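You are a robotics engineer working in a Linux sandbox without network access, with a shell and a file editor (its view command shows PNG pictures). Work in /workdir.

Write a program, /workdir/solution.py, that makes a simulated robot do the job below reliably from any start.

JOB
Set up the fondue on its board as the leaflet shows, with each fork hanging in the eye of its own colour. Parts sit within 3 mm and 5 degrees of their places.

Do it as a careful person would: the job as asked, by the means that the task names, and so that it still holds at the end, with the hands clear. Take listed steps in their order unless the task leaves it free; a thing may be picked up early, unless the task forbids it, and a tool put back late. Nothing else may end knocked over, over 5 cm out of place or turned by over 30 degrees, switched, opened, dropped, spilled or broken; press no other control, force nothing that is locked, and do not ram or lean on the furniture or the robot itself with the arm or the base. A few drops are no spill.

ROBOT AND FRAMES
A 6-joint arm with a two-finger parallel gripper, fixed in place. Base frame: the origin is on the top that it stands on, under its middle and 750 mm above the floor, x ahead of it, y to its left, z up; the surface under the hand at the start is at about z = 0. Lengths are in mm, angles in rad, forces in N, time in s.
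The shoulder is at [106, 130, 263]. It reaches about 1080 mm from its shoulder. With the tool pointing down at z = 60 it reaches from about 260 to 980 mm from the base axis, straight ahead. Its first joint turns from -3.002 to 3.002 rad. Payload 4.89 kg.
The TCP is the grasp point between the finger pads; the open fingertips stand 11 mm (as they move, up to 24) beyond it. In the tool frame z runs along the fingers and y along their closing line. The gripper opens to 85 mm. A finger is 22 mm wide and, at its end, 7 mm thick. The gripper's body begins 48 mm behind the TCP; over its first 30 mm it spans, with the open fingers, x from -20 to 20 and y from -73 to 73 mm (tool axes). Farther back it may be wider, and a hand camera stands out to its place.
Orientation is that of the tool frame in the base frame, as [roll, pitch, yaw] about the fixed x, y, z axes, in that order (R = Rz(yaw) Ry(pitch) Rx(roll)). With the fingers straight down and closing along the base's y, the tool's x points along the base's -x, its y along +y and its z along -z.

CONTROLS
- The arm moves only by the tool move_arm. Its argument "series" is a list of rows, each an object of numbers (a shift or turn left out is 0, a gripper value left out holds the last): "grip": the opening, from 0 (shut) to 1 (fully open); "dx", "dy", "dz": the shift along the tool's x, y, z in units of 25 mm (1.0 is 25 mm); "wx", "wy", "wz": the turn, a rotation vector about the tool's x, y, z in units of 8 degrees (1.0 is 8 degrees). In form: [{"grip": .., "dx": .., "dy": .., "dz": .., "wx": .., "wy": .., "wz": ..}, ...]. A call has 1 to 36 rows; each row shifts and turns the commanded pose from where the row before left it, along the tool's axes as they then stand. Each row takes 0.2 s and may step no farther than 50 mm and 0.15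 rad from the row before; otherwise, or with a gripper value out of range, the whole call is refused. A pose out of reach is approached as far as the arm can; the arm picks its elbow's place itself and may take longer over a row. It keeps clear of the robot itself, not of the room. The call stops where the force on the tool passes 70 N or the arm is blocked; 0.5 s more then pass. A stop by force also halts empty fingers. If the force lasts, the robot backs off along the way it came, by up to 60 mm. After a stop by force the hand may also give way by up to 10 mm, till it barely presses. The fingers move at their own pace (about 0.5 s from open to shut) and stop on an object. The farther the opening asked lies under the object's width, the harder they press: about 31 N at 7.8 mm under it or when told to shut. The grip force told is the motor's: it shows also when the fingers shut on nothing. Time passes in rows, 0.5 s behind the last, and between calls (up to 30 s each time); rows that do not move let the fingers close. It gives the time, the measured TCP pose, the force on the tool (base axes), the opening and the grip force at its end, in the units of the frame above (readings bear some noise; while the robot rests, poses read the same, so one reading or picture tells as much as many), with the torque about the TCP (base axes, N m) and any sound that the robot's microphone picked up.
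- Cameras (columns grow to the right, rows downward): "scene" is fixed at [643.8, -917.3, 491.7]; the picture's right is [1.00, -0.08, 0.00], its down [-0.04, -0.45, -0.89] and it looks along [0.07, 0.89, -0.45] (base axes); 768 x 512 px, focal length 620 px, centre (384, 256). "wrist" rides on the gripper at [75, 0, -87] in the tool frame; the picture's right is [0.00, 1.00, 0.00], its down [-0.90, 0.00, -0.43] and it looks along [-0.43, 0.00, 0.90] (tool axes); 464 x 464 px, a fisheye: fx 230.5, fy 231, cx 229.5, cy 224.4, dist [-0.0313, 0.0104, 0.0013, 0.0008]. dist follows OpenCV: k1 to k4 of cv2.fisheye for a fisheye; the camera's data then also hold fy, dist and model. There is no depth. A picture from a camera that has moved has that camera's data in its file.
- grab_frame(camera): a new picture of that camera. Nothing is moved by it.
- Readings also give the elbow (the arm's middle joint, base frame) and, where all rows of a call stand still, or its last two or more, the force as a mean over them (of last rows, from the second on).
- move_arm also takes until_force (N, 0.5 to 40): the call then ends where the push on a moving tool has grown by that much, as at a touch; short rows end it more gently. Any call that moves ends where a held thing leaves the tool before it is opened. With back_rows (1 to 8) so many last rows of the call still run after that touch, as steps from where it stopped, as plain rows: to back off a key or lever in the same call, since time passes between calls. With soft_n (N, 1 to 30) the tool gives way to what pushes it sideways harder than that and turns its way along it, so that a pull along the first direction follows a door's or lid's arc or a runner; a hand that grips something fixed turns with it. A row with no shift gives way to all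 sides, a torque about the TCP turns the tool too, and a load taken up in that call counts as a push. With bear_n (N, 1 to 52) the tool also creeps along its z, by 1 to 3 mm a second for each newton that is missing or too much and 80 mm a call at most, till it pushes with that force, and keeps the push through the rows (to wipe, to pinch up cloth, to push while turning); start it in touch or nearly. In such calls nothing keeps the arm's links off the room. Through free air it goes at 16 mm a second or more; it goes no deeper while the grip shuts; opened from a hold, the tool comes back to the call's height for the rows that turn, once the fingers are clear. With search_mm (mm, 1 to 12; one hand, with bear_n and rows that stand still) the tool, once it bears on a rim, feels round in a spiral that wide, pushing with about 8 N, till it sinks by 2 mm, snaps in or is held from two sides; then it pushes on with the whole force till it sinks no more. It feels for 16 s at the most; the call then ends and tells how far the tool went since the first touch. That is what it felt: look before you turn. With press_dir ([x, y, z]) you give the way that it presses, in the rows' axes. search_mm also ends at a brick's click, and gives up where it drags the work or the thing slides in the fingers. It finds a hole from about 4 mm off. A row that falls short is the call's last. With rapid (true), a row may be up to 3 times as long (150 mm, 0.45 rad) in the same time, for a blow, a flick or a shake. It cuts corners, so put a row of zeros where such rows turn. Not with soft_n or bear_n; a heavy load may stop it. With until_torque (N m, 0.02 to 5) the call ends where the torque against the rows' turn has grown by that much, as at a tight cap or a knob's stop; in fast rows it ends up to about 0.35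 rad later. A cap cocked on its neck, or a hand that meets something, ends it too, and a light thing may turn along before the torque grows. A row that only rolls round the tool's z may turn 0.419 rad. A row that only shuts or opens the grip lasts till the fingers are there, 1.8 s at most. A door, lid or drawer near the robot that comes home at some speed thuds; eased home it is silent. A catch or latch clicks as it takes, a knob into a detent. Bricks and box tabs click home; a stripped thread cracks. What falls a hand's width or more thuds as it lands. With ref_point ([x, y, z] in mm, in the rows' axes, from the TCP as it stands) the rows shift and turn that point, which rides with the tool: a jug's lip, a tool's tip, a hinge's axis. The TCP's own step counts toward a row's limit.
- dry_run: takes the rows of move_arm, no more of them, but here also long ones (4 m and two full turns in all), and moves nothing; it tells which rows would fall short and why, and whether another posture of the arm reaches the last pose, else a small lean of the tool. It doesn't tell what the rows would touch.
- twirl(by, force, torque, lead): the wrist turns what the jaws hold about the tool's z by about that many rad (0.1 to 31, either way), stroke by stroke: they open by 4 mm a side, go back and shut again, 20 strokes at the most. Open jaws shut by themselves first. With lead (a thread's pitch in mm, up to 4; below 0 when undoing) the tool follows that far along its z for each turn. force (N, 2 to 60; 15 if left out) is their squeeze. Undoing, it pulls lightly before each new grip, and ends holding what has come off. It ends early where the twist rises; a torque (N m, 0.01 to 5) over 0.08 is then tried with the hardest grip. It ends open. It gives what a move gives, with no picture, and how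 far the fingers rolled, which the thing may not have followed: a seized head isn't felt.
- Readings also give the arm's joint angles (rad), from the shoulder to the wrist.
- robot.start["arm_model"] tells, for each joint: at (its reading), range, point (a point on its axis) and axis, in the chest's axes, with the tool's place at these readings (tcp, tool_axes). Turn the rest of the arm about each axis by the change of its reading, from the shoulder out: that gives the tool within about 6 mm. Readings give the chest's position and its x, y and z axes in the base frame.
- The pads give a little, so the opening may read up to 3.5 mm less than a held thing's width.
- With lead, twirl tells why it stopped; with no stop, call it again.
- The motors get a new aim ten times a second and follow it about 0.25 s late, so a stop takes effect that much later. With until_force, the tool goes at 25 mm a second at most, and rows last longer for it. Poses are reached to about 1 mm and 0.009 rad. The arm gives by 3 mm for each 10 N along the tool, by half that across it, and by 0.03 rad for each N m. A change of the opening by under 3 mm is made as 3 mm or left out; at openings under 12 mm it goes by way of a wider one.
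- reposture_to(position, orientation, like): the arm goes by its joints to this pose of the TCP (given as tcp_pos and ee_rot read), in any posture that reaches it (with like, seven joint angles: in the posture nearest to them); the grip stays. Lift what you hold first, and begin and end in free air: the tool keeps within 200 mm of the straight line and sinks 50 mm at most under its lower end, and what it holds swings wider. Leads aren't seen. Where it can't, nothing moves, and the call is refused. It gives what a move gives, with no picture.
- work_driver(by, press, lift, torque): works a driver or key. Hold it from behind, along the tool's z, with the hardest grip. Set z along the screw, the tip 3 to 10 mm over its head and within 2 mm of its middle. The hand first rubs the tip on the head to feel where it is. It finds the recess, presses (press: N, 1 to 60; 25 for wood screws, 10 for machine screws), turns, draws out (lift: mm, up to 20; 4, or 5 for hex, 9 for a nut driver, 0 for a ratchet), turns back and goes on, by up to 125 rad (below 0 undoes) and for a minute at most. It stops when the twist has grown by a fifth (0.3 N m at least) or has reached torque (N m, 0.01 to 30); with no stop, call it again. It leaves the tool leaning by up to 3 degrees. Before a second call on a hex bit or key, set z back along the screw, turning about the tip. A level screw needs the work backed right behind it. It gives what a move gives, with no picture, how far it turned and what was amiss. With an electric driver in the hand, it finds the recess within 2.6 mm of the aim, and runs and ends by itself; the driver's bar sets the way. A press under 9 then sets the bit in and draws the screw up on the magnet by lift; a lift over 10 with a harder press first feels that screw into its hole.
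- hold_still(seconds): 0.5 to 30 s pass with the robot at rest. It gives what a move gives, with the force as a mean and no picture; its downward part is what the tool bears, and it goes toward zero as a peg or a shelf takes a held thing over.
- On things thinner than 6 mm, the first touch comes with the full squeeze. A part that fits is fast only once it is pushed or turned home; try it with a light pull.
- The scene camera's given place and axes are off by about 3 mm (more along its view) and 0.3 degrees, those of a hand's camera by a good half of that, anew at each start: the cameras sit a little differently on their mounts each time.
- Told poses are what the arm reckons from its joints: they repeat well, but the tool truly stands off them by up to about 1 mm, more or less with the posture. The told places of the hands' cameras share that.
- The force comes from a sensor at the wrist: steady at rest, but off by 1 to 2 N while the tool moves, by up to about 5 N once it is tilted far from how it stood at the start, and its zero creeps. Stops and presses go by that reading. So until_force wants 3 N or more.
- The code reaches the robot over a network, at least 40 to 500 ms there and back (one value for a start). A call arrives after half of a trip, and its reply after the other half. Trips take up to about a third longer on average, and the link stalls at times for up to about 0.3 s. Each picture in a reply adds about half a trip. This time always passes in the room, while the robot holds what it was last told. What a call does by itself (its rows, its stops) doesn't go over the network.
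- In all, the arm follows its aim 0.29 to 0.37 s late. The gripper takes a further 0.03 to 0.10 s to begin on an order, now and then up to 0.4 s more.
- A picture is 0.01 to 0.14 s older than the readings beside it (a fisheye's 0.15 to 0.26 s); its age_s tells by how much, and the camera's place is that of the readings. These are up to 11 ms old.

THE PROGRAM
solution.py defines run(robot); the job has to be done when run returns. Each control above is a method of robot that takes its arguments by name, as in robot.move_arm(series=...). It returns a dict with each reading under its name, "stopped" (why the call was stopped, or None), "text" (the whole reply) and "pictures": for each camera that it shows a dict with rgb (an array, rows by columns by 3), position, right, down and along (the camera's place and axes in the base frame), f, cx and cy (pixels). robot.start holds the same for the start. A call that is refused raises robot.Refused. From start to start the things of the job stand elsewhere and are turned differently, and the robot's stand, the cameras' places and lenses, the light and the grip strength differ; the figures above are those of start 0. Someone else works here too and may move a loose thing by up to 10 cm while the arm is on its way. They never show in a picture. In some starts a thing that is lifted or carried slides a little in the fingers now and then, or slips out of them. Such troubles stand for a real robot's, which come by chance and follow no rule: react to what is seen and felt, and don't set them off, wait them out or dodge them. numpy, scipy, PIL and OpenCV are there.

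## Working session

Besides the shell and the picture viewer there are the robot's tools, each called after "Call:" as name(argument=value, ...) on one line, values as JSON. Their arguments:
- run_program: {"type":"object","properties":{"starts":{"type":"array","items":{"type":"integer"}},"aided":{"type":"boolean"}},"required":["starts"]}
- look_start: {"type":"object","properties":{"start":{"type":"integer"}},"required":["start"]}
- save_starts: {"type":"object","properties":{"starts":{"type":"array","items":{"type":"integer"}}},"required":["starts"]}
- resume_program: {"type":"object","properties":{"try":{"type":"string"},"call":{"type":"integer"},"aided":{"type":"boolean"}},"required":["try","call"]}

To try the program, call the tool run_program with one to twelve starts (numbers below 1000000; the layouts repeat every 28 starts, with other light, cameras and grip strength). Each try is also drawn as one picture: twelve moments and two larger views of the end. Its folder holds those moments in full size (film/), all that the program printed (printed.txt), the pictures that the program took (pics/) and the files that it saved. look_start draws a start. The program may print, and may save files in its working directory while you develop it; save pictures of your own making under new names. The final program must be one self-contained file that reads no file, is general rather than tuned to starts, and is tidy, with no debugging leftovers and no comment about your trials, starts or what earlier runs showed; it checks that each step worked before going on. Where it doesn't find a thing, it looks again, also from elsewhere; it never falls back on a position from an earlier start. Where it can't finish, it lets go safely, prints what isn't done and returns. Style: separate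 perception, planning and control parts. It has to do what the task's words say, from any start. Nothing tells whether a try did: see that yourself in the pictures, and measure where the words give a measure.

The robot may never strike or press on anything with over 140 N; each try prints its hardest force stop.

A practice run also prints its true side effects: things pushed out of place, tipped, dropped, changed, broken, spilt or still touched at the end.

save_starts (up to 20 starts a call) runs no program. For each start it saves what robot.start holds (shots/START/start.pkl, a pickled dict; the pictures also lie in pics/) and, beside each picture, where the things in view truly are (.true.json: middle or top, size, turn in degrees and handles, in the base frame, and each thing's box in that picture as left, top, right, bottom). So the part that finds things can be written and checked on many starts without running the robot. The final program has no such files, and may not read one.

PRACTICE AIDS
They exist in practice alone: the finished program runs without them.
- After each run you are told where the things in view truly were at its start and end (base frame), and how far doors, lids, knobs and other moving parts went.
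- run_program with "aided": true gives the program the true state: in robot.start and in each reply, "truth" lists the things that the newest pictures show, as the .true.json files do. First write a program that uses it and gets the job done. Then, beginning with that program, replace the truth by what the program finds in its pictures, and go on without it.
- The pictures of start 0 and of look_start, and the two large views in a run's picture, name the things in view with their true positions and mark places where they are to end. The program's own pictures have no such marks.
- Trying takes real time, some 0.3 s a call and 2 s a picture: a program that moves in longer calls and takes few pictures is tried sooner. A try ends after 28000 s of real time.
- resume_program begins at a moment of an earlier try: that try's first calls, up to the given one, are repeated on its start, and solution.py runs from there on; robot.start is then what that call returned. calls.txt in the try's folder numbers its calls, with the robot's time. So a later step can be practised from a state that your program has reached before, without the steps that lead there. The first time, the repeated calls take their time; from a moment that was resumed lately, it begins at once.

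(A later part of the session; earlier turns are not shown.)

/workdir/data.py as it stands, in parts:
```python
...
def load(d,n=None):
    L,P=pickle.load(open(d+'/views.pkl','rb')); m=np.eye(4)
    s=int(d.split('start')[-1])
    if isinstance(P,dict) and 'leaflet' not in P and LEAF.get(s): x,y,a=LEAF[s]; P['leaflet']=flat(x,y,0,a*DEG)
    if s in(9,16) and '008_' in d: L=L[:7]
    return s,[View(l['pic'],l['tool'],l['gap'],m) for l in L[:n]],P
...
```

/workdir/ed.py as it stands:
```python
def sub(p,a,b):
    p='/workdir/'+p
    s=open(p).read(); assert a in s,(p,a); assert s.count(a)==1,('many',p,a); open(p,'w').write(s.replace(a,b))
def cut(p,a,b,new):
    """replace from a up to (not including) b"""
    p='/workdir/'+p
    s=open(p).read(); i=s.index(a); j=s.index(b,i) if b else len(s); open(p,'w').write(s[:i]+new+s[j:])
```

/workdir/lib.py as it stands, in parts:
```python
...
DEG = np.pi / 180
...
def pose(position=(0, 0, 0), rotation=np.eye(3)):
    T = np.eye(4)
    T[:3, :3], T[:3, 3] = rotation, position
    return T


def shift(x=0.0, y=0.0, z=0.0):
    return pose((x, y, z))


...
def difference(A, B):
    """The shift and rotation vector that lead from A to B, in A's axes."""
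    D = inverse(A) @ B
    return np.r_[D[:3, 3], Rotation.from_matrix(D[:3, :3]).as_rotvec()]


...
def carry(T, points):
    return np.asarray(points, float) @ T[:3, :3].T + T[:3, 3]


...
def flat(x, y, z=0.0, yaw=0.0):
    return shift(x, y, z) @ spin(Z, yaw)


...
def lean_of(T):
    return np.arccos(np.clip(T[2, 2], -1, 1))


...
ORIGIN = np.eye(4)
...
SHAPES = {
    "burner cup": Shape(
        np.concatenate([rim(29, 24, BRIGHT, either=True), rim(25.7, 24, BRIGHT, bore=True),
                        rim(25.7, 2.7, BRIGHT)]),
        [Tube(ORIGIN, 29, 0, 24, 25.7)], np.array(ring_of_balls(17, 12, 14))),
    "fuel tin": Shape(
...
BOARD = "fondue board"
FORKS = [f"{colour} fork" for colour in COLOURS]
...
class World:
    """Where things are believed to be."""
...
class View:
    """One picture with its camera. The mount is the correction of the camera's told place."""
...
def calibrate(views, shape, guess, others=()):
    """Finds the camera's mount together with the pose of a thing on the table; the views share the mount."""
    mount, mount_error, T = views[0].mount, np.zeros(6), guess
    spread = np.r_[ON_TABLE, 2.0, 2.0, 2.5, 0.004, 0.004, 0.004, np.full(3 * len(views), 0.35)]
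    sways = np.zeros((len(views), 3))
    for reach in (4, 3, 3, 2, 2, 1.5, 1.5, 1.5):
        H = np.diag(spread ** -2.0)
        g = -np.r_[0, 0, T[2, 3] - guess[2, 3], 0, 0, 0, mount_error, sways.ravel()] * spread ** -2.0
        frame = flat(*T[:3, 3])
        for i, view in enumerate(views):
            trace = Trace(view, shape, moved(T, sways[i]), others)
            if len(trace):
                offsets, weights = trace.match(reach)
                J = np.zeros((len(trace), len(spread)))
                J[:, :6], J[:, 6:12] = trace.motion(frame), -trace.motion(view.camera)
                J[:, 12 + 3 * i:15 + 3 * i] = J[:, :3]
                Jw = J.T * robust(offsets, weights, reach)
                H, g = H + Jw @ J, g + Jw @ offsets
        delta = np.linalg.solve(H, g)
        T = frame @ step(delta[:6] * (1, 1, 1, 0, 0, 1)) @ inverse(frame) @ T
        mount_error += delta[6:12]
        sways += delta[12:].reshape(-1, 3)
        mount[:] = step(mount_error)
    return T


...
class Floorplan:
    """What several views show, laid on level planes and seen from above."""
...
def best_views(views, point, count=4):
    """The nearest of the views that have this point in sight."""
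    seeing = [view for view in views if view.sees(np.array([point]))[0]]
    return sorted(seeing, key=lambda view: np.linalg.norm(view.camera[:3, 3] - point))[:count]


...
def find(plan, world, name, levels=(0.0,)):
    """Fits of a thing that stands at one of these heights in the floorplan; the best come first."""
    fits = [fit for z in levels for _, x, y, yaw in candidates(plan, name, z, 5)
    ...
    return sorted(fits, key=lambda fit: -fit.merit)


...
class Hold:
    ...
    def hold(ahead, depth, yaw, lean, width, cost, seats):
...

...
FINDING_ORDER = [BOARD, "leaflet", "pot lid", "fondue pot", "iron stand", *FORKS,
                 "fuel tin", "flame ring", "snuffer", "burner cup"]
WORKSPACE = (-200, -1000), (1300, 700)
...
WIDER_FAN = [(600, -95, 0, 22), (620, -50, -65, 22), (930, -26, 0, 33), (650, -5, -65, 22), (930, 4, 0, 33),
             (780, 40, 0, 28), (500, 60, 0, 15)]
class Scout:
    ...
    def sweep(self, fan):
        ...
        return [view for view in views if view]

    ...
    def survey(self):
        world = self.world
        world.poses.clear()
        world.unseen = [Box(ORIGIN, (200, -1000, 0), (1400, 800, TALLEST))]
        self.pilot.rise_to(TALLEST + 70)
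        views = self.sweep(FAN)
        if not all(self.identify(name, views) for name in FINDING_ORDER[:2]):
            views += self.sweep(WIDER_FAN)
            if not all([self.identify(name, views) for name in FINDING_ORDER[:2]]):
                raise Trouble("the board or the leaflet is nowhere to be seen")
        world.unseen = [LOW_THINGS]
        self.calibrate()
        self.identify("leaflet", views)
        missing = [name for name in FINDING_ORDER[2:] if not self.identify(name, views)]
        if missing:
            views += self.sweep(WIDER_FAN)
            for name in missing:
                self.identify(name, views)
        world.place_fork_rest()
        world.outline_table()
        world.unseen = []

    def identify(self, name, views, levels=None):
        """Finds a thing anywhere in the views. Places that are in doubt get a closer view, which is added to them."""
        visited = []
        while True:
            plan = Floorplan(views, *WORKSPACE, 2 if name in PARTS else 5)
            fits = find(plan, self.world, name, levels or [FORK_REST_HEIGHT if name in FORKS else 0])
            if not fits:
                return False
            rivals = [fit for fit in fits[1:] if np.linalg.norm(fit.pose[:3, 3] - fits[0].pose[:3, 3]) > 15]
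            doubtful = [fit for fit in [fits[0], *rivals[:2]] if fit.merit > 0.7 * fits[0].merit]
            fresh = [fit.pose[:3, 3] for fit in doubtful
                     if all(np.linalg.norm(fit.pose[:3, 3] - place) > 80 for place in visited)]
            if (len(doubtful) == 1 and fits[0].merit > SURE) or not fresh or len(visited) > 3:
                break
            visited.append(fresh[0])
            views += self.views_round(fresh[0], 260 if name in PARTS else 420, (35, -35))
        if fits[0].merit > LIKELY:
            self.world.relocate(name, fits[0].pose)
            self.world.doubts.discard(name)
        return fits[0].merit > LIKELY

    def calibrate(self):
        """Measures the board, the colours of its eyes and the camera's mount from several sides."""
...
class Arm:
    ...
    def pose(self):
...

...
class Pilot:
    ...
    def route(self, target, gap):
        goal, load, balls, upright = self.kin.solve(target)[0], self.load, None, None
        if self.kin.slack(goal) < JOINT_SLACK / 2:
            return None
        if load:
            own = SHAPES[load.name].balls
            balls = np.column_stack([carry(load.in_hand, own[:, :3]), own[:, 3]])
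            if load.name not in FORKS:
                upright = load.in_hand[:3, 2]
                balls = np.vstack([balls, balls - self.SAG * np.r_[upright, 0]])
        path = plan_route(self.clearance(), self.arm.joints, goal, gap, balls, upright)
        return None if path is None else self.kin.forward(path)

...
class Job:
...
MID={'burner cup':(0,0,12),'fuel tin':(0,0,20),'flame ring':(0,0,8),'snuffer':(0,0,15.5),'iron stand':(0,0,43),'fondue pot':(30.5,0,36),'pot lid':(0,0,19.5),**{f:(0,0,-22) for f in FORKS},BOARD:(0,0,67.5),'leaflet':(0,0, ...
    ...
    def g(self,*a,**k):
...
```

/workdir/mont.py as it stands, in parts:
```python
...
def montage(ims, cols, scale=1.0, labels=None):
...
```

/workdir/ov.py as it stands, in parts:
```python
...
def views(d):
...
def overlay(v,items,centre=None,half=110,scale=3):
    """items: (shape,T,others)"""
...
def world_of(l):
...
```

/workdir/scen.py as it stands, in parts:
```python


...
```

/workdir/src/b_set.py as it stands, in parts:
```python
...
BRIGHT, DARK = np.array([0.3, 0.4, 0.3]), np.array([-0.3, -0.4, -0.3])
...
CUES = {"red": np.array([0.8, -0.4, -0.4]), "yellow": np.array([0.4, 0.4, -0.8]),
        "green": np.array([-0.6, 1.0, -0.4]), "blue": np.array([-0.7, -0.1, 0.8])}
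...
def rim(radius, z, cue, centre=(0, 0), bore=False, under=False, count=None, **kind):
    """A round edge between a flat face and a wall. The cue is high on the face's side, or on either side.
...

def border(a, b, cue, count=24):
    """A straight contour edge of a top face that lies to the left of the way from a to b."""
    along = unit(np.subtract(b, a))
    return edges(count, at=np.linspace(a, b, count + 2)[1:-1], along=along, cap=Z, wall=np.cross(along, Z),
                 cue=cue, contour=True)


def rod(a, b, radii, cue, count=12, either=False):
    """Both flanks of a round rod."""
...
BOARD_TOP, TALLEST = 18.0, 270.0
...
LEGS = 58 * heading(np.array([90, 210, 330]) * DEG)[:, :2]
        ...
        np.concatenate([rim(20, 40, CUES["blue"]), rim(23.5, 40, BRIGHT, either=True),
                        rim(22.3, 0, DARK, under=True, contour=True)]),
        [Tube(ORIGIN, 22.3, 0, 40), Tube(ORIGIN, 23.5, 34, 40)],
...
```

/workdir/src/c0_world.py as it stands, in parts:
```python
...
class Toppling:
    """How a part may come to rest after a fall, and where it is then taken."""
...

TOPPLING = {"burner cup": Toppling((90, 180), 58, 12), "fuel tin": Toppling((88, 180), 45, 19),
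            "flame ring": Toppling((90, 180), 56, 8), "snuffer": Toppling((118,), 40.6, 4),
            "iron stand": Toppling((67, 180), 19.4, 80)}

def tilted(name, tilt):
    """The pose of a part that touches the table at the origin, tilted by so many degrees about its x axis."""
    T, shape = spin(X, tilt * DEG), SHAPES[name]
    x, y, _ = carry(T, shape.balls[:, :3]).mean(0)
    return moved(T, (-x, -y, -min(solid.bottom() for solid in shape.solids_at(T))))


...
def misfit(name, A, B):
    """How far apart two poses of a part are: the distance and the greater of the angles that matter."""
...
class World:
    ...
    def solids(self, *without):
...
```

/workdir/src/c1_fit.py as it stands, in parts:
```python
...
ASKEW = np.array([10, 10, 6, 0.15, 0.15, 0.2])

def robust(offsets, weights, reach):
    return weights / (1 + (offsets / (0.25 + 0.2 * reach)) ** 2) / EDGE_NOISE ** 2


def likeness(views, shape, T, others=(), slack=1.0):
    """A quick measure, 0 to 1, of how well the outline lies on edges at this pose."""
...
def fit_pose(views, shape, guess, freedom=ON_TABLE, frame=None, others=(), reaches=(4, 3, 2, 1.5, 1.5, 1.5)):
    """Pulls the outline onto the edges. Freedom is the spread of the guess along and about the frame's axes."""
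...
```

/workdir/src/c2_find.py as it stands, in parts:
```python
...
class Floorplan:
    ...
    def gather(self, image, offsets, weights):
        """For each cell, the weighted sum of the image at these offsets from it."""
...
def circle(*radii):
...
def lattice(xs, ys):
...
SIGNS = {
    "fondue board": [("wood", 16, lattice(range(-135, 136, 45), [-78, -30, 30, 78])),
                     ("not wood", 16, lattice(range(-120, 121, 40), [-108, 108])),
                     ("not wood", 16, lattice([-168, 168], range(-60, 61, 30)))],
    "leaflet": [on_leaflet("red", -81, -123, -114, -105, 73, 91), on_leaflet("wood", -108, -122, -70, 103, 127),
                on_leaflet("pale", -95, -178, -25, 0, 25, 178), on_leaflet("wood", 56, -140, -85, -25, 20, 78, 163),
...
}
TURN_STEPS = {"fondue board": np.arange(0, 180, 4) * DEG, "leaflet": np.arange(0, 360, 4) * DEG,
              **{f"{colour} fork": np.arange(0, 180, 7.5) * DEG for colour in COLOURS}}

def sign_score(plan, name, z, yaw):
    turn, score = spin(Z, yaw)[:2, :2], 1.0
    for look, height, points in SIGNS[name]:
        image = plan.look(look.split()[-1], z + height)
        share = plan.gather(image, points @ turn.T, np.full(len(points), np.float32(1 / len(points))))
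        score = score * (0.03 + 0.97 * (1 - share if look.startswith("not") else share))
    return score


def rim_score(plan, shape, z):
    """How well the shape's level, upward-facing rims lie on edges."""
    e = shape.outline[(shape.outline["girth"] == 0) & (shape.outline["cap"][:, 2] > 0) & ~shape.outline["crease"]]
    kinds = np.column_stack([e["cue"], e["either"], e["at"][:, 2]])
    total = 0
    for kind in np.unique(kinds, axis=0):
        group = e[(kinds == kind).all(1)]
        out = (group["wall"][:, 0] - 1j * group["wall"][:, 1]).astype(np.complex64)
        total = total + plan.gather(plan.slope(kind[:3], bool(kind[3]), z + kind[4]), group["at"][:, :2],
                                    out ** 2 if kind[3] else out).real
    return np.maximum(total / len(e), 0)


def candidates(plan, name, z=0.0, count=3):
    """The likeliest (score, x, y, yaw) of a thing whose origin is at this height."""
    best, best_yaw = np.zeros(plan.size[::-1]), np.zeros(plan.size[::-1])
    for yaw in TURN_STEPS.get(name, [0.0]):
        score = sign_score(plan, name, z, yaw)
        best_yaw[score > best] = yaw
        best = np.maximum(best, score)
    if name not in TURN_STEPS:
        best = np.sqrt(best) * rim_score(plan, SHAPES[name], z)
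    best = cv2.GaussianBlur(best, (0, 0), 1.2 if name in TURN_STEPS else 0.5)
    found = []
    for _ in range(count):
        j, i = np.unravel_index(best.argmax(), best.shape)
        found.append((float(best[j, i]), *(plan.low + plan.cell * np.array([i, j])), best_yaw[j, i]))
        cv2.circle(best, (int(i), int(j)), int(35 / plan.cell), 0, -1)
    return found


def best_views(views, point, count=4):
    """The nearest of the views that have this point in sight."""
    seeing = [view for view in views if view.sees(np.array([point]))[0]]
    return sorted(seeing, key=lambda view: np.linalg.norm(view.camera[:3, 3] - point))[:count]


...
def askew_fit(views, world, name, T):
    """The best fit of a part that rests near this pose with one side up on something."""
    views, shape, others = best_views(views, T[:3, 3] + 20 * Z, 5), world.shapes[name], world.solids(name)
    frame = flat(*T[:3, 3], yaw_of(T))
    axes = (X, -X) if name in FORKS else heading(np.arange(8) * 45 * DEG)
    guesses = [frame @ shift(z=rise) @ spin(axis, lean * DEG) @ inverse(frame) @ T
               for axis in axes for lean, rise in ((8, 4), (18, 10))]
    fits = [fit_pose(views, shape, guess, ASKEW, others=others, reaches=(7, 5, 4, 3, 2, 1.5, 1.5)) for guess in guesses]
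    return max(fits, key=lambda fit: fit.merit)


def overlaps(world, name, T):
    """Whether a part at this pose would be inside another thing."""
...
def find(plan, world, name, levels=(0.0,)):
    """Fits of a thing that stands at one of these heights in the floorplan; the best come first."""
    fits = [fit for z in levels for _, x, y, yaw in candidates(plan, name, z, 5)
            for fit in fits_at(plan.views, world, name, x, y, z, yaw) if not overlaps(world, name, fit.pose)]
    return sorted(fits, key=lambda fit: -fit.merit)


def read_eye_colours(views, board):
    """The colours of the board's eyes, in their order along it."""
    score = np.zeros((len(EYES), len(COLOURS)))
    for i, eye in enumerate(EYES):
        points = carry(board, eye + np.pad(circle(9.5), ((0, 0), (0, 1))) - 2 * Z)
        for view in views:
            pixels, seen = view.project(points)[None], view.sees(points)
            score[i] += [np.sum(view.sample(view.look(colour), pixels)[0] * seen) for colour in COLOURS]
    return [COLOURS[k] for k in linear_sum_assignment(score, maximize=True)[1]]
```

View /workdir/v/a.png

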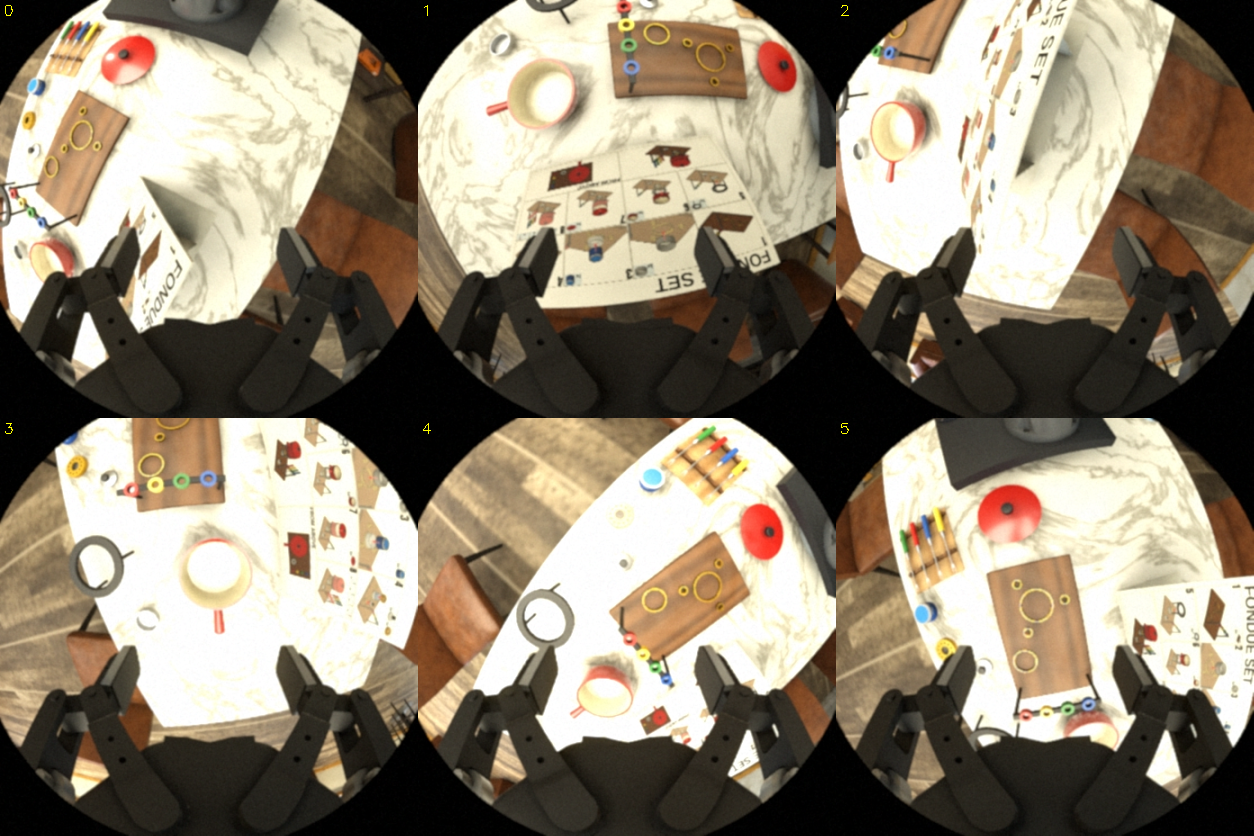

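```bash
cd /workdir; cat > t32.py <<'E'
from ov import *
import glob
for d in sorted(glob.glob('runs/01[89]_start*')):
    L,_=pickle.load(open(f'{d}/views.pkl','rb')); m=np.eye(4)
    V=[View(l['pic'],l['tool'],l['gap'],m) for l in L[:9]]
    w=World(); plan=Floorplan(V,*WORKSPACE,5); f=find(plan,w,BOARD)[0]; l0=find(plan,w,'leaflet')[0]
    calibrate(best_views(V,f.pose[:3,3],7),w.shapes[BOARD],f.pose)
    plan=Floorplan(V,*WORKSPACE,5); f1=find(plan,w,BOARD)[0]; l1=find(plan,w,'leaflet')[0]
    s=np.r_[1,1,1,57.3,57.3,57.3]
    print(d[-2:],(difference(ORIGIN,L[-1]['mount'])*s).round(1),(difference(ORIGIN,m)*s).round(1),f'{f.merit:.2f}->{f1.merit:.2f} leaf {l0.merit:.2f}->{l1.merit:.2f}',flush=True)
E
python t32.py
```

```text
66 [ 1.7 -0.5 -0.2 -0.2  0.1  0. ] [ 2.2  0.4 -0.5 -0.1  0.1  0.1] 0.55->0.80 leaf 0.74->0.92
73 [ 0.2 -0.  -0.2 -0.1  0.1  0. ] [ 0.3 -0.  -1.  -0.1  0.   0.1] 0.79->0.87 leaf 0.89->0.90
74 [ 2.9 -1.  -1.6 -0.2  0.  -0.2] [ 3.   0.8 -1.4  0.1 -0.  -0. ] 0.52->0.67 leaf 0.84->0.92
76 [ 0.   0.3  2.6 -0.2 -0.1 -0. ] [-0.1  0.2  2.3 -0.2 -0.1 -0.1] 0.59->0.86 leaf 0.62->0.93
77 [-0.5 -0.3 -1.6 -0.   0.1  0. ] [-0.3  0.2 -2.  -0.   0.1  0. ] 0.82->0.86 leaf 0.79->0.89
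78 [ 0.9  0.  -0.4 -0.1  0.1 -0. ] [ 1.3  1.3 -0.8  0.   0.  -0.1] 0.67->0.69 leaf 0.92->0.92
79 [-0.3 -0.9  1.7  0.1  0.1  0.1] [ 0.1 -0.6  1.2  0.1  0.   0.2] 0.74->0.86 leaf 0.91->0.92
80 [ 0.5  0.2  1.7 -0.3  0.2  0.1] [ 1.4  1.3  1.2 -0.2  0.   0.1] 0.59->0.92 leaf 0.73->0.92
81 [-0.4  0.4  0.4 -0.1  0.1  0.1] [ 0.3  0.3  0.3 -0.2  0.   0. ] 0.78->0.94 leaf 0.92->0.93
82 [-0.1  0.4  1.2 -0.1  0.1  0.1] [ 0.5  0.6  0.3 -0.1  0.   0.1] 0.65->0.79 leaf 0.92->0.92
86 [-1.   0.5  0.1 -0.1 -0.1 -0.1] [ 0.1  0.8 -0.6 -0.1 -0.2 -0.2] 0.51->0.59 leaf 0.74->0.92
89 [ 2.1  1.4 -0.2 -0.4  0.   0. ] [ 2.6  2.1 -0.9 -0.3 -0.1 -0. ] 0.44->0.84 leaf 0.66->0.91
92 [-0.7  2.3  0.8 -0.4 -0.  -0. ] [-0.8  2.2 -0.5 -0.4 -0.   0.1] 0.35->0.55 leaf 0.26->0.82
```

```bash
cd /workdir; python - <<'E'
from ed import *
sub('src/f_arm.py','            if load.name not in FORKS:\n','            if load.name not in FORKS and load.hold.seats:\n')
sub('src/c1_fit.py','mount, mount_error, T = views[0].mount, np.zeros(6), guess','mount, mount_error, T = views[0].mount, difference(ORIGIN, views[0].mount), guess')
sub('src/f2_scout.py','''        if not all(self.identify(name, views) for name in FINDING_ORDER[:2]):
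            views += self.sweep(WIDER_FAN)
            if not all([self.identify(name, views) for name in FINDING_ORDER[:2]]):
''','''        if not self.identify_landmarks(views):
            views += self.sweep(WIDER_FAN)
            if not self.identify_landmarks(views):
''')
sub('src/f2_scout.py','''    def identify(self, name, views, levels=None):''','''    def identify_landmarks(self, views):
        """Finds the board and the leaflet. The board's likeliest place gives a first measure of the camera's mount."""
        for fit in find(Floorplan(views, *WORKSPACE, 5), self.world, BOARD)[:1]:
            calibrate(best_views(views, fit.pose[:3, 3], 7), self.world.shapes[BOARD], fit.pose)
        return self.identify(BOARD, views) and self.identify("leaflet", views)

    def identify(self, name, views, levels=None):''')
E
sh mk.sh; cat lib.py scen.py > solution.py
```

```text
(no output)
```

Call:
run_program(starts=[89,92], aided=true)

```text
start 89: the program ran to its end; ended at 255 s after 150 calls; force stops 0; side effects: none; picture: runs/020_start89/film.png
truly, at the start (base frame, mm): fondue board middle [497.0, -220.0, 68.0], turned 4.0 degrees; burner cup middle [830.0, -404.0, 12.0], turned 153.0 degrees; fuel tin middle [373.0, -395.0, 20.0], turned -34.0 degrees; flame ring middle [461.0, -393.0, 8.0], turned 86.0 degrees; snuffer middle [560.0, -407.0, 16.0], turned -81.0 degrees; iron stand middle [695.0, -436.0, 43.0], turned -174.0 degrees; fondue pot middle [804.0, -195.0, 36.0], turned -90.0 degrees; pot lid middle [226.0, -200.0, 20.0], turned 1.0 degrees; fondue fork middle [127.0, -437.0, 20.0], turned -104.0 degrees; fondue fork middle [136.0, -402.0, 20.0], turned -104.0 degrees; fondue fork middle [145.0, -367.0, 20.0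], turned -104.0 degrees; fondue fork middle [154.0, -332.0, 20.0], turned -104.0 degrees; leaflet middle [532.0, 48.0, 133.0], turned 0.0 degrees
truly, at the end (base frame, mm): fondue board middle [497.0, -220.0, 68.0], turned 4.0 degrees; burner cup middle [830.0, -404.0, 12.0], turned 153.0 degrees; fuel tin middle [391.0, -440.0, 24.0], turned -43.0 degrees; flame ring middle [461.0, -393.0, 8.0], turned 86.0 degrees; snuffer middle [564.0, -372.0, 14.0], turned 103.0 degrees; iron stand middle [695.0, -436.0, 43.0], turned -174.0 degrees; fondue pot middle [804.0, -195.0, 36.0], turned -90.0 degrees; pot lid middle [226.0, -200.0, 20.0], turned 1.0 degrees; fondue fork middle [127.0, -437.0, 20.0], turned -104.0 degrees; fondue fork middle [136.0, -402.0, 20.0], turned -104.0 degrees; fondue fork middle [145.0, -367.0, 20.0], turned -104.0 degrees; fondue fork middle [154.0, -332.0, 20.0], turned -104.0 degrees; fork rest middle [139.0, -384.0, 12.0], turned 166.0 degrees
topple fuel tin 6
fuel tin 17 22 [ 386.62 -464.86    0.  ] [([391.0, -440.0, 24.0], -43.0, 90)]
topple snuffer 3
snuffer 24 29 [ 583.68 -376.85    0.  ] [([564.0, -372.0, 14.0], 103.0, 118)]
topple flame ring 6
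flame ring something near it has moved
topple burner cup 0
The fondue is set up.
29 ?fuel tin

start 92: the program ran to its end; ended at 231 s after 143 calls; force stops 0; side effects: none; picture: runs/020_start92/film.png
truly, at the start (base frame, mm): fondue board middle [492.0, -157.0, 68.0], turned -8.0 degrees; burner cup middle [873.0, -319.0, 12.0], turned 155.0 degrees; fuel tin middle [356.0, -395.0, 20.0], turned 80.0 degrees; flame ring middle [455.0, -388.0, 8.0], turned -85.0 degrees; snuffer middle [525.0, -315.0, 16.0], turned 72.0 degrees; iron stand middle [706.0, -363.0, 43.0], turned -2.0 degrees; fondue pot middle [815.0, -141.0, 36.0], turned 84.0 degrees; pot lid middle [222.0, -135.0, 20.0], turned -79.0 degrees; fondue fork middle [221.0, -397.0, 20.0], turned -89.0 degrees; fondue fork middle [221.0, -361.0, 20.0], turned -89.0 degrees; fondue fork middle [220.0, -325.0, 20.0], turned -89.0 degrees; fondue fork middle [220.0, -289.0, 20.0], turned -89.0 degrees; leaflet middle [678.0, 112.0, 133.0], turned -2.0 degrees
truly, at the end (base frame, mm): fondue board middle [492.0, -157.0, 68.0], turned -8.0 degrees; burner cup middle [873.0, -319.0, 12.0], turned 155.0 degrees; fuel tin middle [595.0, -362.0, 24.0], turned -114.0 degrees; flame ring middle [455.0, -388.0, 8.0], turned -85.0 degrees; snuffer middle [525.0, -315.0, 16.0], turned 72.0 degrees; iron stand middle [706.0, -363.0, 43.0], turned -2.0 degrees; fondue pot middle [815.0, -141.0, 36.0], turned 84.0 degrees; pot lid middle [222.0, -135.0, 20.0], turned -79.0 degrees; fondue fork middle [221.0, -397.0, 20.0], turned -89.0 degrees; fondue fork middle [221.0, -361.0, 20.0], turned -89.0 degrees; fondue fork middle [220.0, -325.0, 20.0], turned -89.0 degrees;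 fondue fork middle [220.0, -289.0, 20.0], turned -89.0 degrees; leaflet middle [678.0, 112.0, 133.0], turned -2.0 degrees
topple fuel tin 6
fuel tin 23 28 [ 618.27 -358.13    0.  ] [([595.0, -362.0, 24.0], -114.0, 90)]
topple snuffer 3
snuffer something near it has moved
topple flame ring 6
flame ring something near it has moved
topple burner cup 6
burner cup something near it has moved
The fondue is set up.
29 ?fuel tin
```

```bash
cd /workdir; python - <<'E'
from ov import *
ims=[];lab=[]
for d,idx in (('020_start89',(17,19,21,24,26,28)),('020_start92',(23,25,27))):
    L,_=pickle.load(open(f'runs/{d}/views.pkl','rb'))
    for i in idx:
        l=L[i]; v=View(l['pic'],l['tool'],l['gap'],L[-1]['mount'].copy())
        n='snuffer' if d.endswith('89') and i>22 else 'fuel tin'
        t=[t for t in l['truth'] if t['name']==n][0]
        ims.append(overlay(v,[(SHAPES[n],shift(0,0,-900),[])],centre=t['centre'],half=45,scale=4.5)); lab.append(f'{d[-2:]} {i}')
cv2.imwrite('v/a.png',montage(ims,3,1.0,lab))
E
```

```text
(no output)
```

View /workdir/v/a.png

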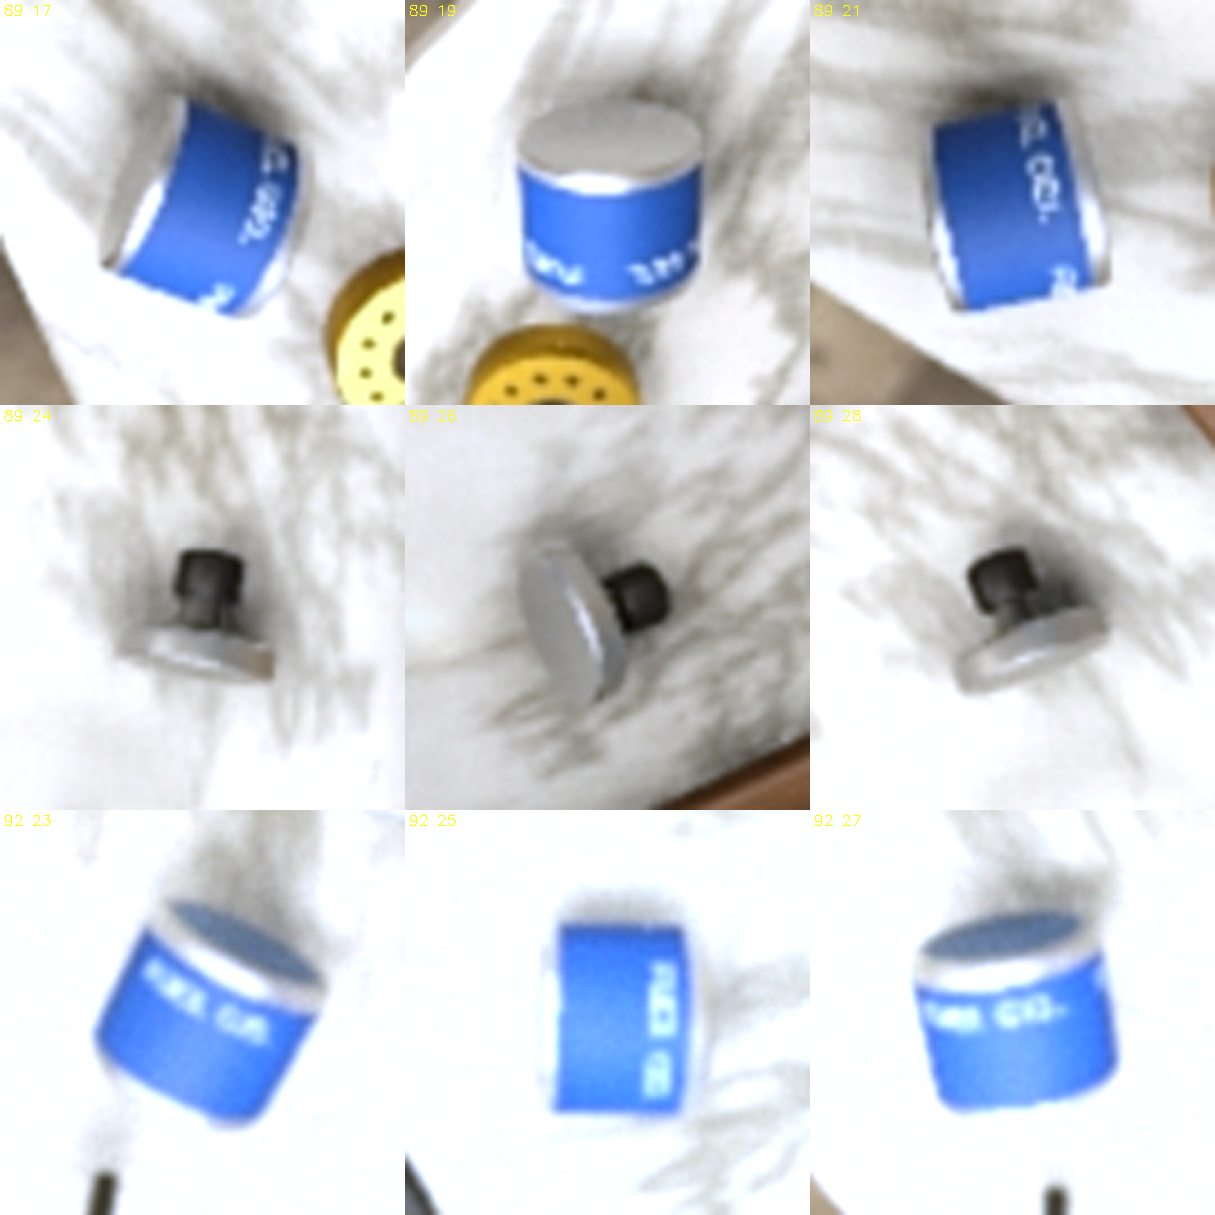

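```bash
cd /workdir; python - <<'E'
from ed import *
cut('src/c0_world.py','TOPPLING = {','def tilted','''TOPPLING = {"fuel tin": Toppling((90, 180), 45.5, 19), "flame ring": Toppling((90, 180), 56, 8),
            "snuffer": Toppling((118,), 40.6, 4), "iron stand": Toppling((67, 180), 19.4, 80)}


''')
sub('src/b_set.py','''def border(a, b''','''def label(radius, low, high, cue):
    """The edges and flanks of a band that runs round a tin."""
    rims = np.concatenate([rim(radius, low, cue, under=True, count=30), rim(radius, high, cue, count=30)])
    rims["cap"], rims["wall"] = rims["wall"].copy(), rims["cap"].copy()
    return np.concatenate([rims, rod((0, 0, low + 3), (0, 0, high - 3), (radius, radius), cue, 8)])


def border(a, b''')
sub('src/b_set.py','''                        rim(22.3, 0, DARK, under=True, contour=True)]),''','''                        label(22.8, 4, 34, CUES["blue"])]),''')
cut('src/c2_find.py','def sign_score','def rim_score','''def sign_score(plan, signs, T):
    """For each cell, how well the signs show if their thing's pose T is shifted there."""
    score = 1.0
    for look, height, points in signs:
        placed = carry(T, np.column_stack([points, np.full(len(points), height)]))
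        levels, weights = 2 * np.round(placed[:, 2] / 2), np.full(len(points), np.float32(1 / len(points)))
        share = sum(plan.gather(plan.look(look.split()[-1], z), placed[levels == z, :2], weights)
                    for z in np.unique(levels))
        score = score * (0.03 + 0.97 * (1 - share if look.startswith("not") else share))
    return score


''')
cut('src/c2_find.py','def candidates','def best_views','''def peaks(plan, score, blur, count):
    """The place and the cell of each of the highest scores."""
    score = cv2.GaussianBlur(score, (0, 0), blur)
    for _ in range(count):
        j, i = np.unravel_index(score.argmax(), score.shape)
        yield plan.low + plan.cell * np.array([i, j]), (j, i)
        cv2.circle(score, (int(i), int(j)), int(35 / plan.cell), 0, -1)


def candidates(plan, name, z):
    """The likeliest (x, y, yaw) of a thing whose origin is at this height."""
    best, best_yaw = np.zeros(plan.size[::-1]), np.zeros(plan.size[::-1])
    for yaw in TURN_STEPS.get(name, [0.0]):
        score = sign_score(plan, SIGNS[name], flat(0, 0, z, yaw))
        best_yaw[score > best] = yaw
        best = np.maximum(best, score)
    if name not in TURN_STEPS:
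        best = np.sqrt(best) * rim_score(plan, SHAPES[name], z)
    return [(*place, best_yaw[cell]) for place, cell in peaks(plan, best, 1.2 if name in TURN_STEPS else 0.5, 5)]


''')
sub('src/c2_find.py','for _, x, y, yaw in candidates(plan, name, z, 5)','for x, y, yaw in candidates(plan, name, z)')
sub('src/c2_find.py','''TURN_STEPS = {''','''TOPPLED_SIGNS = {
    "fuel tin": [("blue", 19, circle(10)), ("not blue", 19, lattice([-31, 31], [0])),
                 ("not blue", -10, circle(1)), ("not blue", 52, circle(1))],
    "flame ring": [("yellow", 8, circle(20)), ("not yellow", 8, lattice([-36, 36], [0]))],
    "snuffer": [("dark", 23, circle(4)), ("not dark", 23, lattice([-15, 15], [0])), ("not dark", 40, circle(1))],
    "iron stand": [("dark", 80, circle(55)), ("dark", 20, LEGS), ("not dark", 20, circle(20))],
}
TURN_STEPS = {''')
sub('src/c2_find.py','''    fits = [fit_pose(views, shape, guess, ASKEW, others=others, reaches=(7, 5, 4, 3, 2, 1.5, 1.5)) for guess in guesses]
    return max(fits, key=lambda fit: fit.merit)
''','''    fits = [fit_pose(views, shape, guess, ASKEW, others=others, reaches=WIDE_REACHES) for guess in guesses]
    return max(fits, key=lambda fit: fit.merit)
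''')
sub('src/c1_fit.py','''

def robust(''','''WIDE_REACHES = (7, 5, 4, 3, 2, 1.5, 1.5)  # px; for a rough guess


def robust(''')
sub('src/c2_find.py','''def read_eye_colours''','''def find_toppled(plan, world, name):
    """Fits of a part that lies on its side or upside down; the best come first."""
    shape, others, fits = world.shapes[name], world.solids(name), []

    def near(T):
        return best_views(plan.views, T[:3, 3])

    for tilt, z in product(TOPPLING[name].tilts, (0, BOARD_TOP)):
        turned = [flat(0, 0, z, yaw) @ tilted(name, tilt) for yaw in np.arange(0, 360, 15) * DEG]
        guesses = [shift(*place) @ T for T in turned
                   for place, _ in peaks(plan, sign_score(plan, TOPPLED_SIGNS[name], T), 1.0, 3)]
        guesses.sort(key=lambda T: -likeness(near(T), shape, T, others, slack=2.5))
        fits += [fit_pose(near(T), shape, T, ASKEW, others=others, reaches=WIDE_REACHES) for T in guesses[:6]]
    return sorted((fit for fit in fits if not overlaps(world, name, fit.pose)), key=lambda fit: -fit.merit)


def read_eye_colours''')
E
sh mk.sh; cat > t33.py <<'E'
from ov import *
ims=[];lab=[]
for d,n,a in (('020_start89','fuel tin',17),('020_start92','fuel tin',23),('020_start89','snuffer',24),('018_start74','iron stand',33)):
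    L,_=pickle.load(open(f'runs/{d}/views.pkl','rb'))
    V=[View(l['pic'],l['tool'],l['gap'],L[-1]['mount'].copy()) for l in L[a:a+5]]
    w=world_of(L[a]); p=w.poses[n][:3,3]*(1,1,0); t=[t for t in L[a]['truth'] if t['name']==n][0]
    if n!='iron stand': w.poses['fuel tin']=w.poses['fuel tin']
    for k in (2,5):
        plan=Floorplan(V[:k],p-170,p+170,170/110); t0=time.time()
        up=find(plan,w,n,(0,18)); F=find_toppled(plan,w,n); f=F[0]
        riv=[g for g in F if misfit(n,g.pose,f.pose)[1]>0.5 or misfit(n,g.pose,f.pose)[0]>10]
        print(n,k,f'up {up[0].merit if up else 0:.2f} top {f.merit:.2f}/{f.points} tilt {lean_of(f.pose)/DEG:.0f}',(carry(f.pose,MID[n])-t['centre']).round(1),f'rival {riv[0].merit:.2f} {lean_of(riv[0].pose)/DEG:.0f} {misfit(n,riv[0].pose,f.pose)[1]/DEG:.0f}' if riv else '',f'{time.time()-t0:.0f}s')
    for i in (0,2,4): ims.append(overlay(V[i],[(SHAPES[n],f.pose,[])],centre=t['centre'],half=80 if 'stand' in n else 40,scale=2.2 if 'stand' in n else 4.4)); lab.append(n)
cv2.imwrite('v/a.png',montage(ims,3,1.0,lab))
E
python t33.py
```

```text
fuel tin 2 up 0.19 top 0.56/194 tilt 90 [ 0.6 -0.6  0.3] rival 0.36 92 178 4s
fuel tin 5 up 0.16 top 0.59/407 tilt 90 [ 0.6 -0.3  0.5] rival 0.40 86 175 8s
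fuel tin 2 up 0.17 top 0.43/138 tilt 92 [-0.9  1.1  3.1] rival 0.34 90 91 3s
fuel tin 5 up 0.17 top 0.45/290 tilt 92 [-0.6  0.6  1.1] rival 0.39 90 176 9s
snuffer 2 up 0.36 top 0.61/31 tilt 119 [110.1 106.7  20.4] rival 0.40 108 93 2s
snuffer 5 up 0.22 top 0.30/296 tilt 112 [-98.1 -17.7  13.5] rival 0.29 109 36 5s
iron stand 2 up 0.25 top 0.67/373 tilt 67 [ 0.8  0.1 -2. ] rival 0.25 65 8 8s
iron stand 5 up 0.14 top 0.72/737 tilt 67 [ 0.8  0.3 -1.4] rival 0.20 67 4 16s
```

View /workdir/v/a.png

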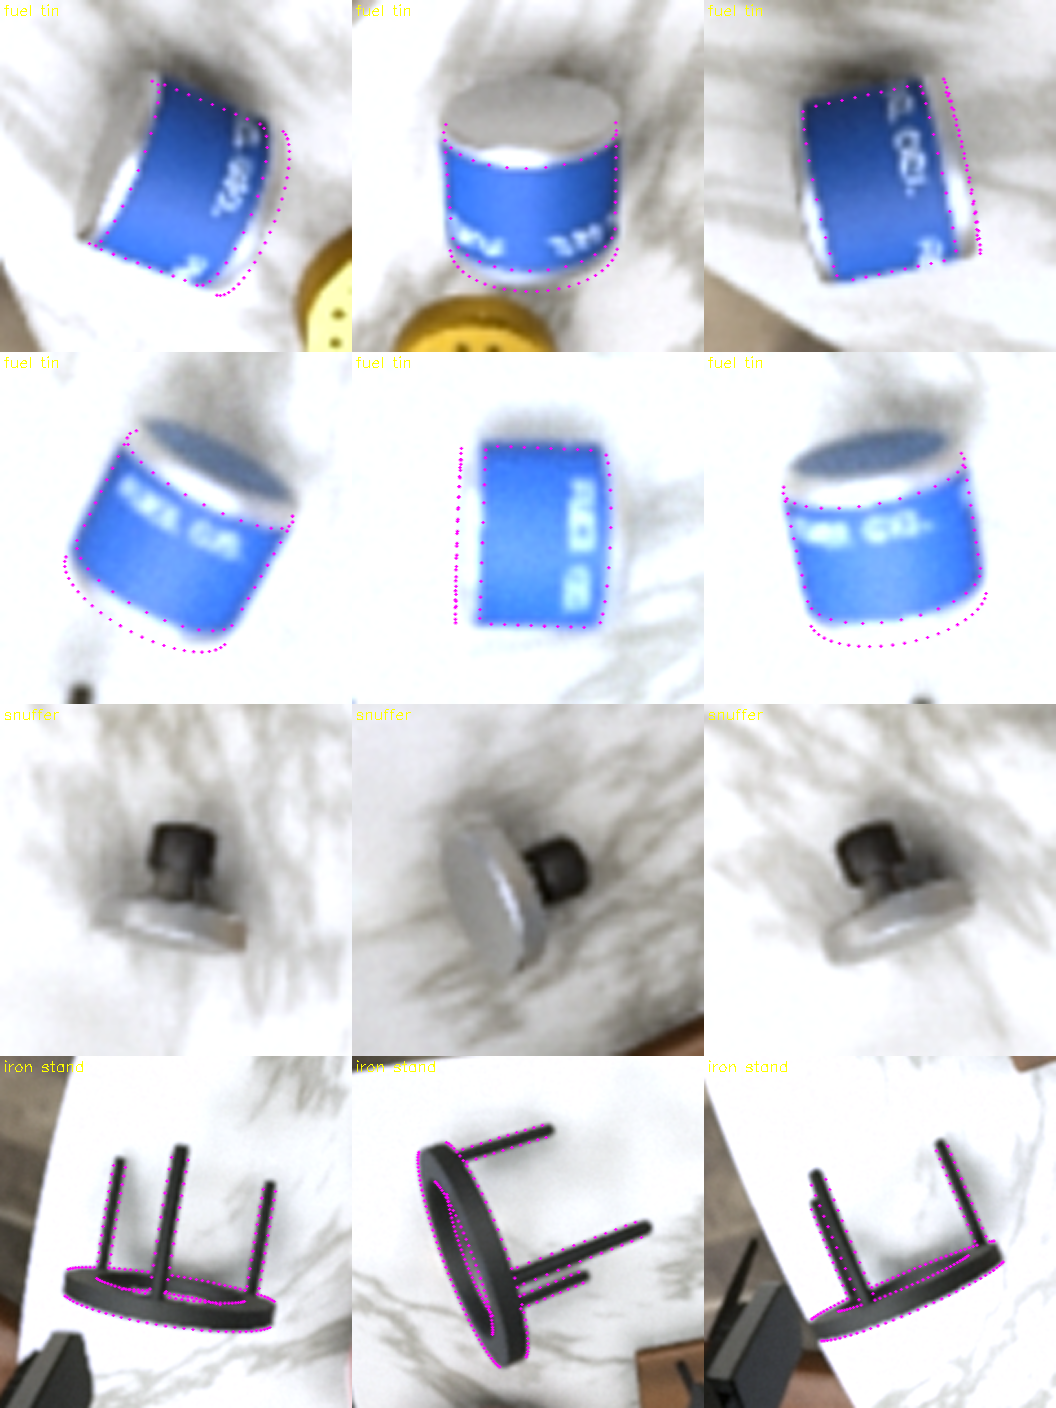

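```bash
cd /workdir; cat > t34.py <<'E'
from ov import *
d,n,a='020_start89','snuffer',24
L,_=pickle.load(open(f'runs/{d}/views.pkl','rb'))
V=[View(l['pic'],l['tool'],l['gap'],L[-1]['mount'].copy()) for l in L[a:a+5]]
w=world_of(L[a]); p=w.poses[n][:3,3]*(1,1,0); t=[t for t in L[a]['truth'] if t['name']==n][0]; print(t)
plan=Floorplan(V,p-170,p+170,170/110); best=[]
for yaw in np.arange(0,360,15)*DEG:
    T=flat(0,0,0,yaw)@tilted(n,118); S=sign_score(plan,TOPPLED_SIGNS[n],T)
    P=[(pl,S[c]) for pl,c in peaks(plan,S,1.0,8)]
    k=np.argmin([np.linalg.norm(pl-t['centre'][:2]) for pl,_ in P]); G=shift(*P[k][0])@T
    f=fit_pose(V,SHAPES[n],G,ASKEW,others=w.solids(n),reaches=WIDE_REACHES); best.append(f)
    print(round(yaw/DEG),k,f'{P[k][1]:.2f}/{P[0][1]:.2f} like {likeness(V,SHAPES[n],G,w.solids(n),2.5):.2f} m {f.merit:.2f}',(carry(f.pose,MID[n])-t['centre']).round(0),end=' | ')
f=max(best,key=lambda f:f.merit)
ims=[overlay(V[i],[(SHAPES[n],f.pose,[])],centre=t['centre'],half=30,scale=6) for i in range(5)]
cv2.imwrite('v/a.png',montage(ims,3,1.0))
E
python t34.py
```

```text
{'name': 'snuffer', 'centre': [564.0, -372.0, 14.0], 'size': [42.0, 42.0, 31.0], 'yaw': 103.0, 'tilt': 118, 'foot_top_z': [-19.0, 48.0]}
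0 1 0.63/0.76 like 0.50 m 0.23 [-5.  2.  2.] | 15 5 0.47/0.82 like 0.45 m 0.28 [-11.   8.  -1.] | 30 5 0.50/0.76 like 0.26 m 0.15 [ 75. -29.   2.] | 45 5 0.40/0.74 like 0.32 m 0.20 [-52.  75.  -6.] | 60 7 0.41/0.80 like 0.41 m 0.17 [11. 15. -1.] | 75 4 0.50/0.74 like 0.43 m 0.19 [ 6. 15. -2.] | 90 2 0.56/0.75 like 0.49 m 0.20 [ 5. 13. -2.] | 105 2 0.53/0.78 like 0.49 m 0.24 [ 4. 15. -3.] | 120 3 0.54/0.78 like 0.49 m 0.21 [ 2. 13. -1.] | 135 3 0.57/0.77 like 0.47 m 0.20 [ 5. 11. -3.] | 150 3 0.63/0.71 like 0.47 m 0.23 [ 7. 10. -4.] | 165 3 0.59/0.70 like 0.45 m 0.22 [ 7. 10. -3.] | 180 2 0.51/0.79 like 0.40 m 0.21 [-5.  3. -2.] | 195 3 0.51/0.90 like 0.51 m 0.31 [-6. -6. -3.] | 210 3 0.49/0.85 like 0.50 m 0.27 [-4. -5. -4.] | 225 3 0.64/0.87 like 0.46 m 0.23 [-6.  5. -0.] | 240 1 0.72/0.94 like 0.45 m 0.22 [-9.  4.  5.] | 255 1 0.81/0.80 like 0.45 m 0.14 [-8.  3. -1.] | 270 0 0.83/0.83 like 0.47 m 0.33 [-1.  2. -4.] | 285 1 0.72/0.77 like 0.49 m 0.33 [-1.  3. -4.] | 300 1 0.73/0.77 like 0.44 m 0.25 [-2.  3. -5.] | 315 0 0.71/0.71 like 0.43 m 0.28 [-2.  6. -3.] | 330 2 0.59/0.74 like 0.44 m 0.34 [-5.  8. -2.] | 345 1 0.73/0.85 like 0.47 m 0.18 [-4.  5. -2.] | 
```

View /workdir/v/a.png

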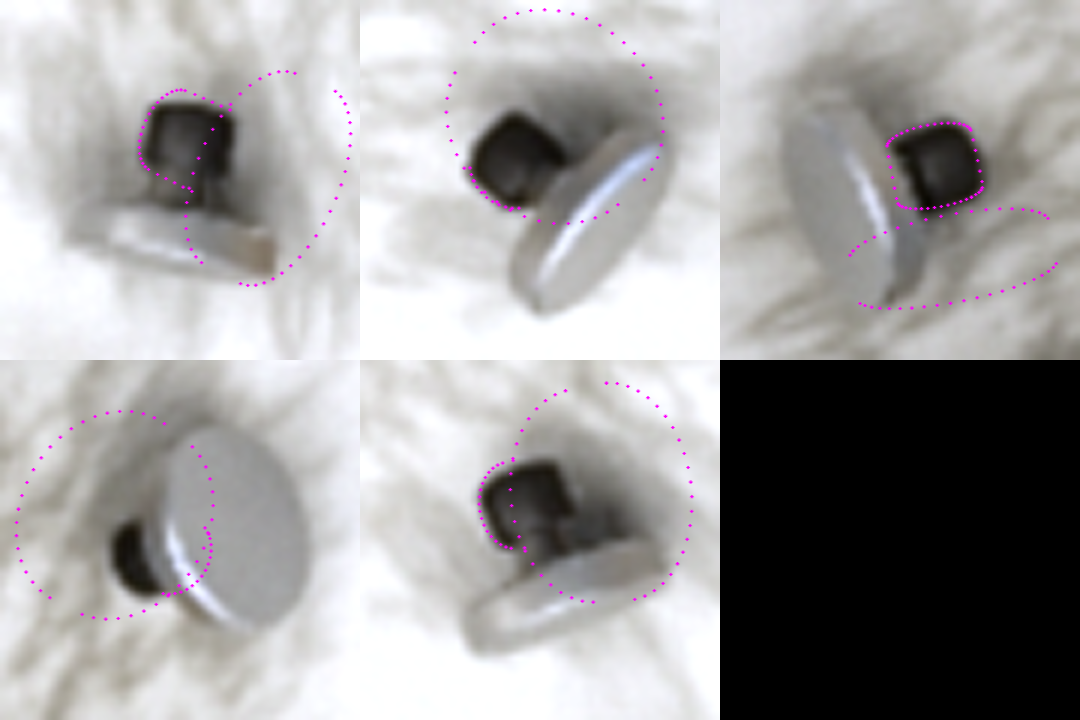

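```bash
cd /workdir; sed -i 's/G,ASKEW,others/G,ON_TABLE,others/' t34.py; python t34.py
```

```text
{'name': 'snuffer', 'centre': [564.0, -372.0, 14.0], 'size': [42.0, 42.0, 31.0], 'yaw': 103.0, 'tilt': 118, 'foot_top_z': [-19.0, 48.0]}
0 1 0.63/0.76 like 0.50 m 0.19 [-5.  3.  1.] | 15 5 0.47/0.82 like 0.45 m 0.18 [-14.   5.   1.] | 30 5 0.50/0.76 like 0.26 m 0.07 [ 79. -31.   0.] | 45 5 0.40/0.74 like 0.32 m 0.09 [-52.  72.   0.] | 60 7 0.41/0.80 like 0.41 m 0.16 [10. 16.  0.] | 75 4 0.50/0.74 like 0.43 m 0.16 [ 6. 15.  0.] | 90 2 0.56/0.75 like 0.49 m 0.19 [ 4. 13.  0.] | 105 2 0.53/0.78 like 0.49 m 0.17 [ 3. 15.  0.] | 120 3 0.54/0.78 like 0.49 m 0.22 [ 1. 14.  0.] | 135 3 0.57/0.77 like 0.47 m 0.19 [ 5. 12.  0.] | 150 3 0.63/0.71 like 0.47 m 0.17 [ 7. 10.  0.] | 165 3 0.59/0.70 like 0.45 m 0.14 [ 7. 11.  0.] | 180 2 0.51/0.79 like 0.40 m 0.17 [-6.  4.  0.] | 195 3 0.51/0.90 like 0.51 m 0.21 [-5. -4.  0.] | 210 3 0.49/0.85 like 0.50 m 0.15 [-4. -1.  0.] | 225 3 0.64/0.87 like 0.46 m 0.22 [-6.  5.  0.] | 240 1 0.72/0.94 like 0.45 m 0.20 [-8.  4.  1.] | 255 1 0.81/0.80 like 0.45 m 0.14 [-7.  4.  1.] | 270 0 0.83/0.83 like 0.47 m 0.30 [-1.  2.  0.] | 285 1 0.72/0.77 like 0.49 m 0.28 [-2.  3.  0.] | 300 1 0.73/0.77 like 0.44 m 0.19 [-4.  3.  0.] | 315 0 0.71/0.71 like 0.43 m 0.23 [-4.  6.  0.] | 330 2 0.59/0.74 like 0.44 m 0.24 [-5.  7.  0.] | 345 1 0.73/0.85 like 0.47 m 0.18 [-4.  5.  0.] | 
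```

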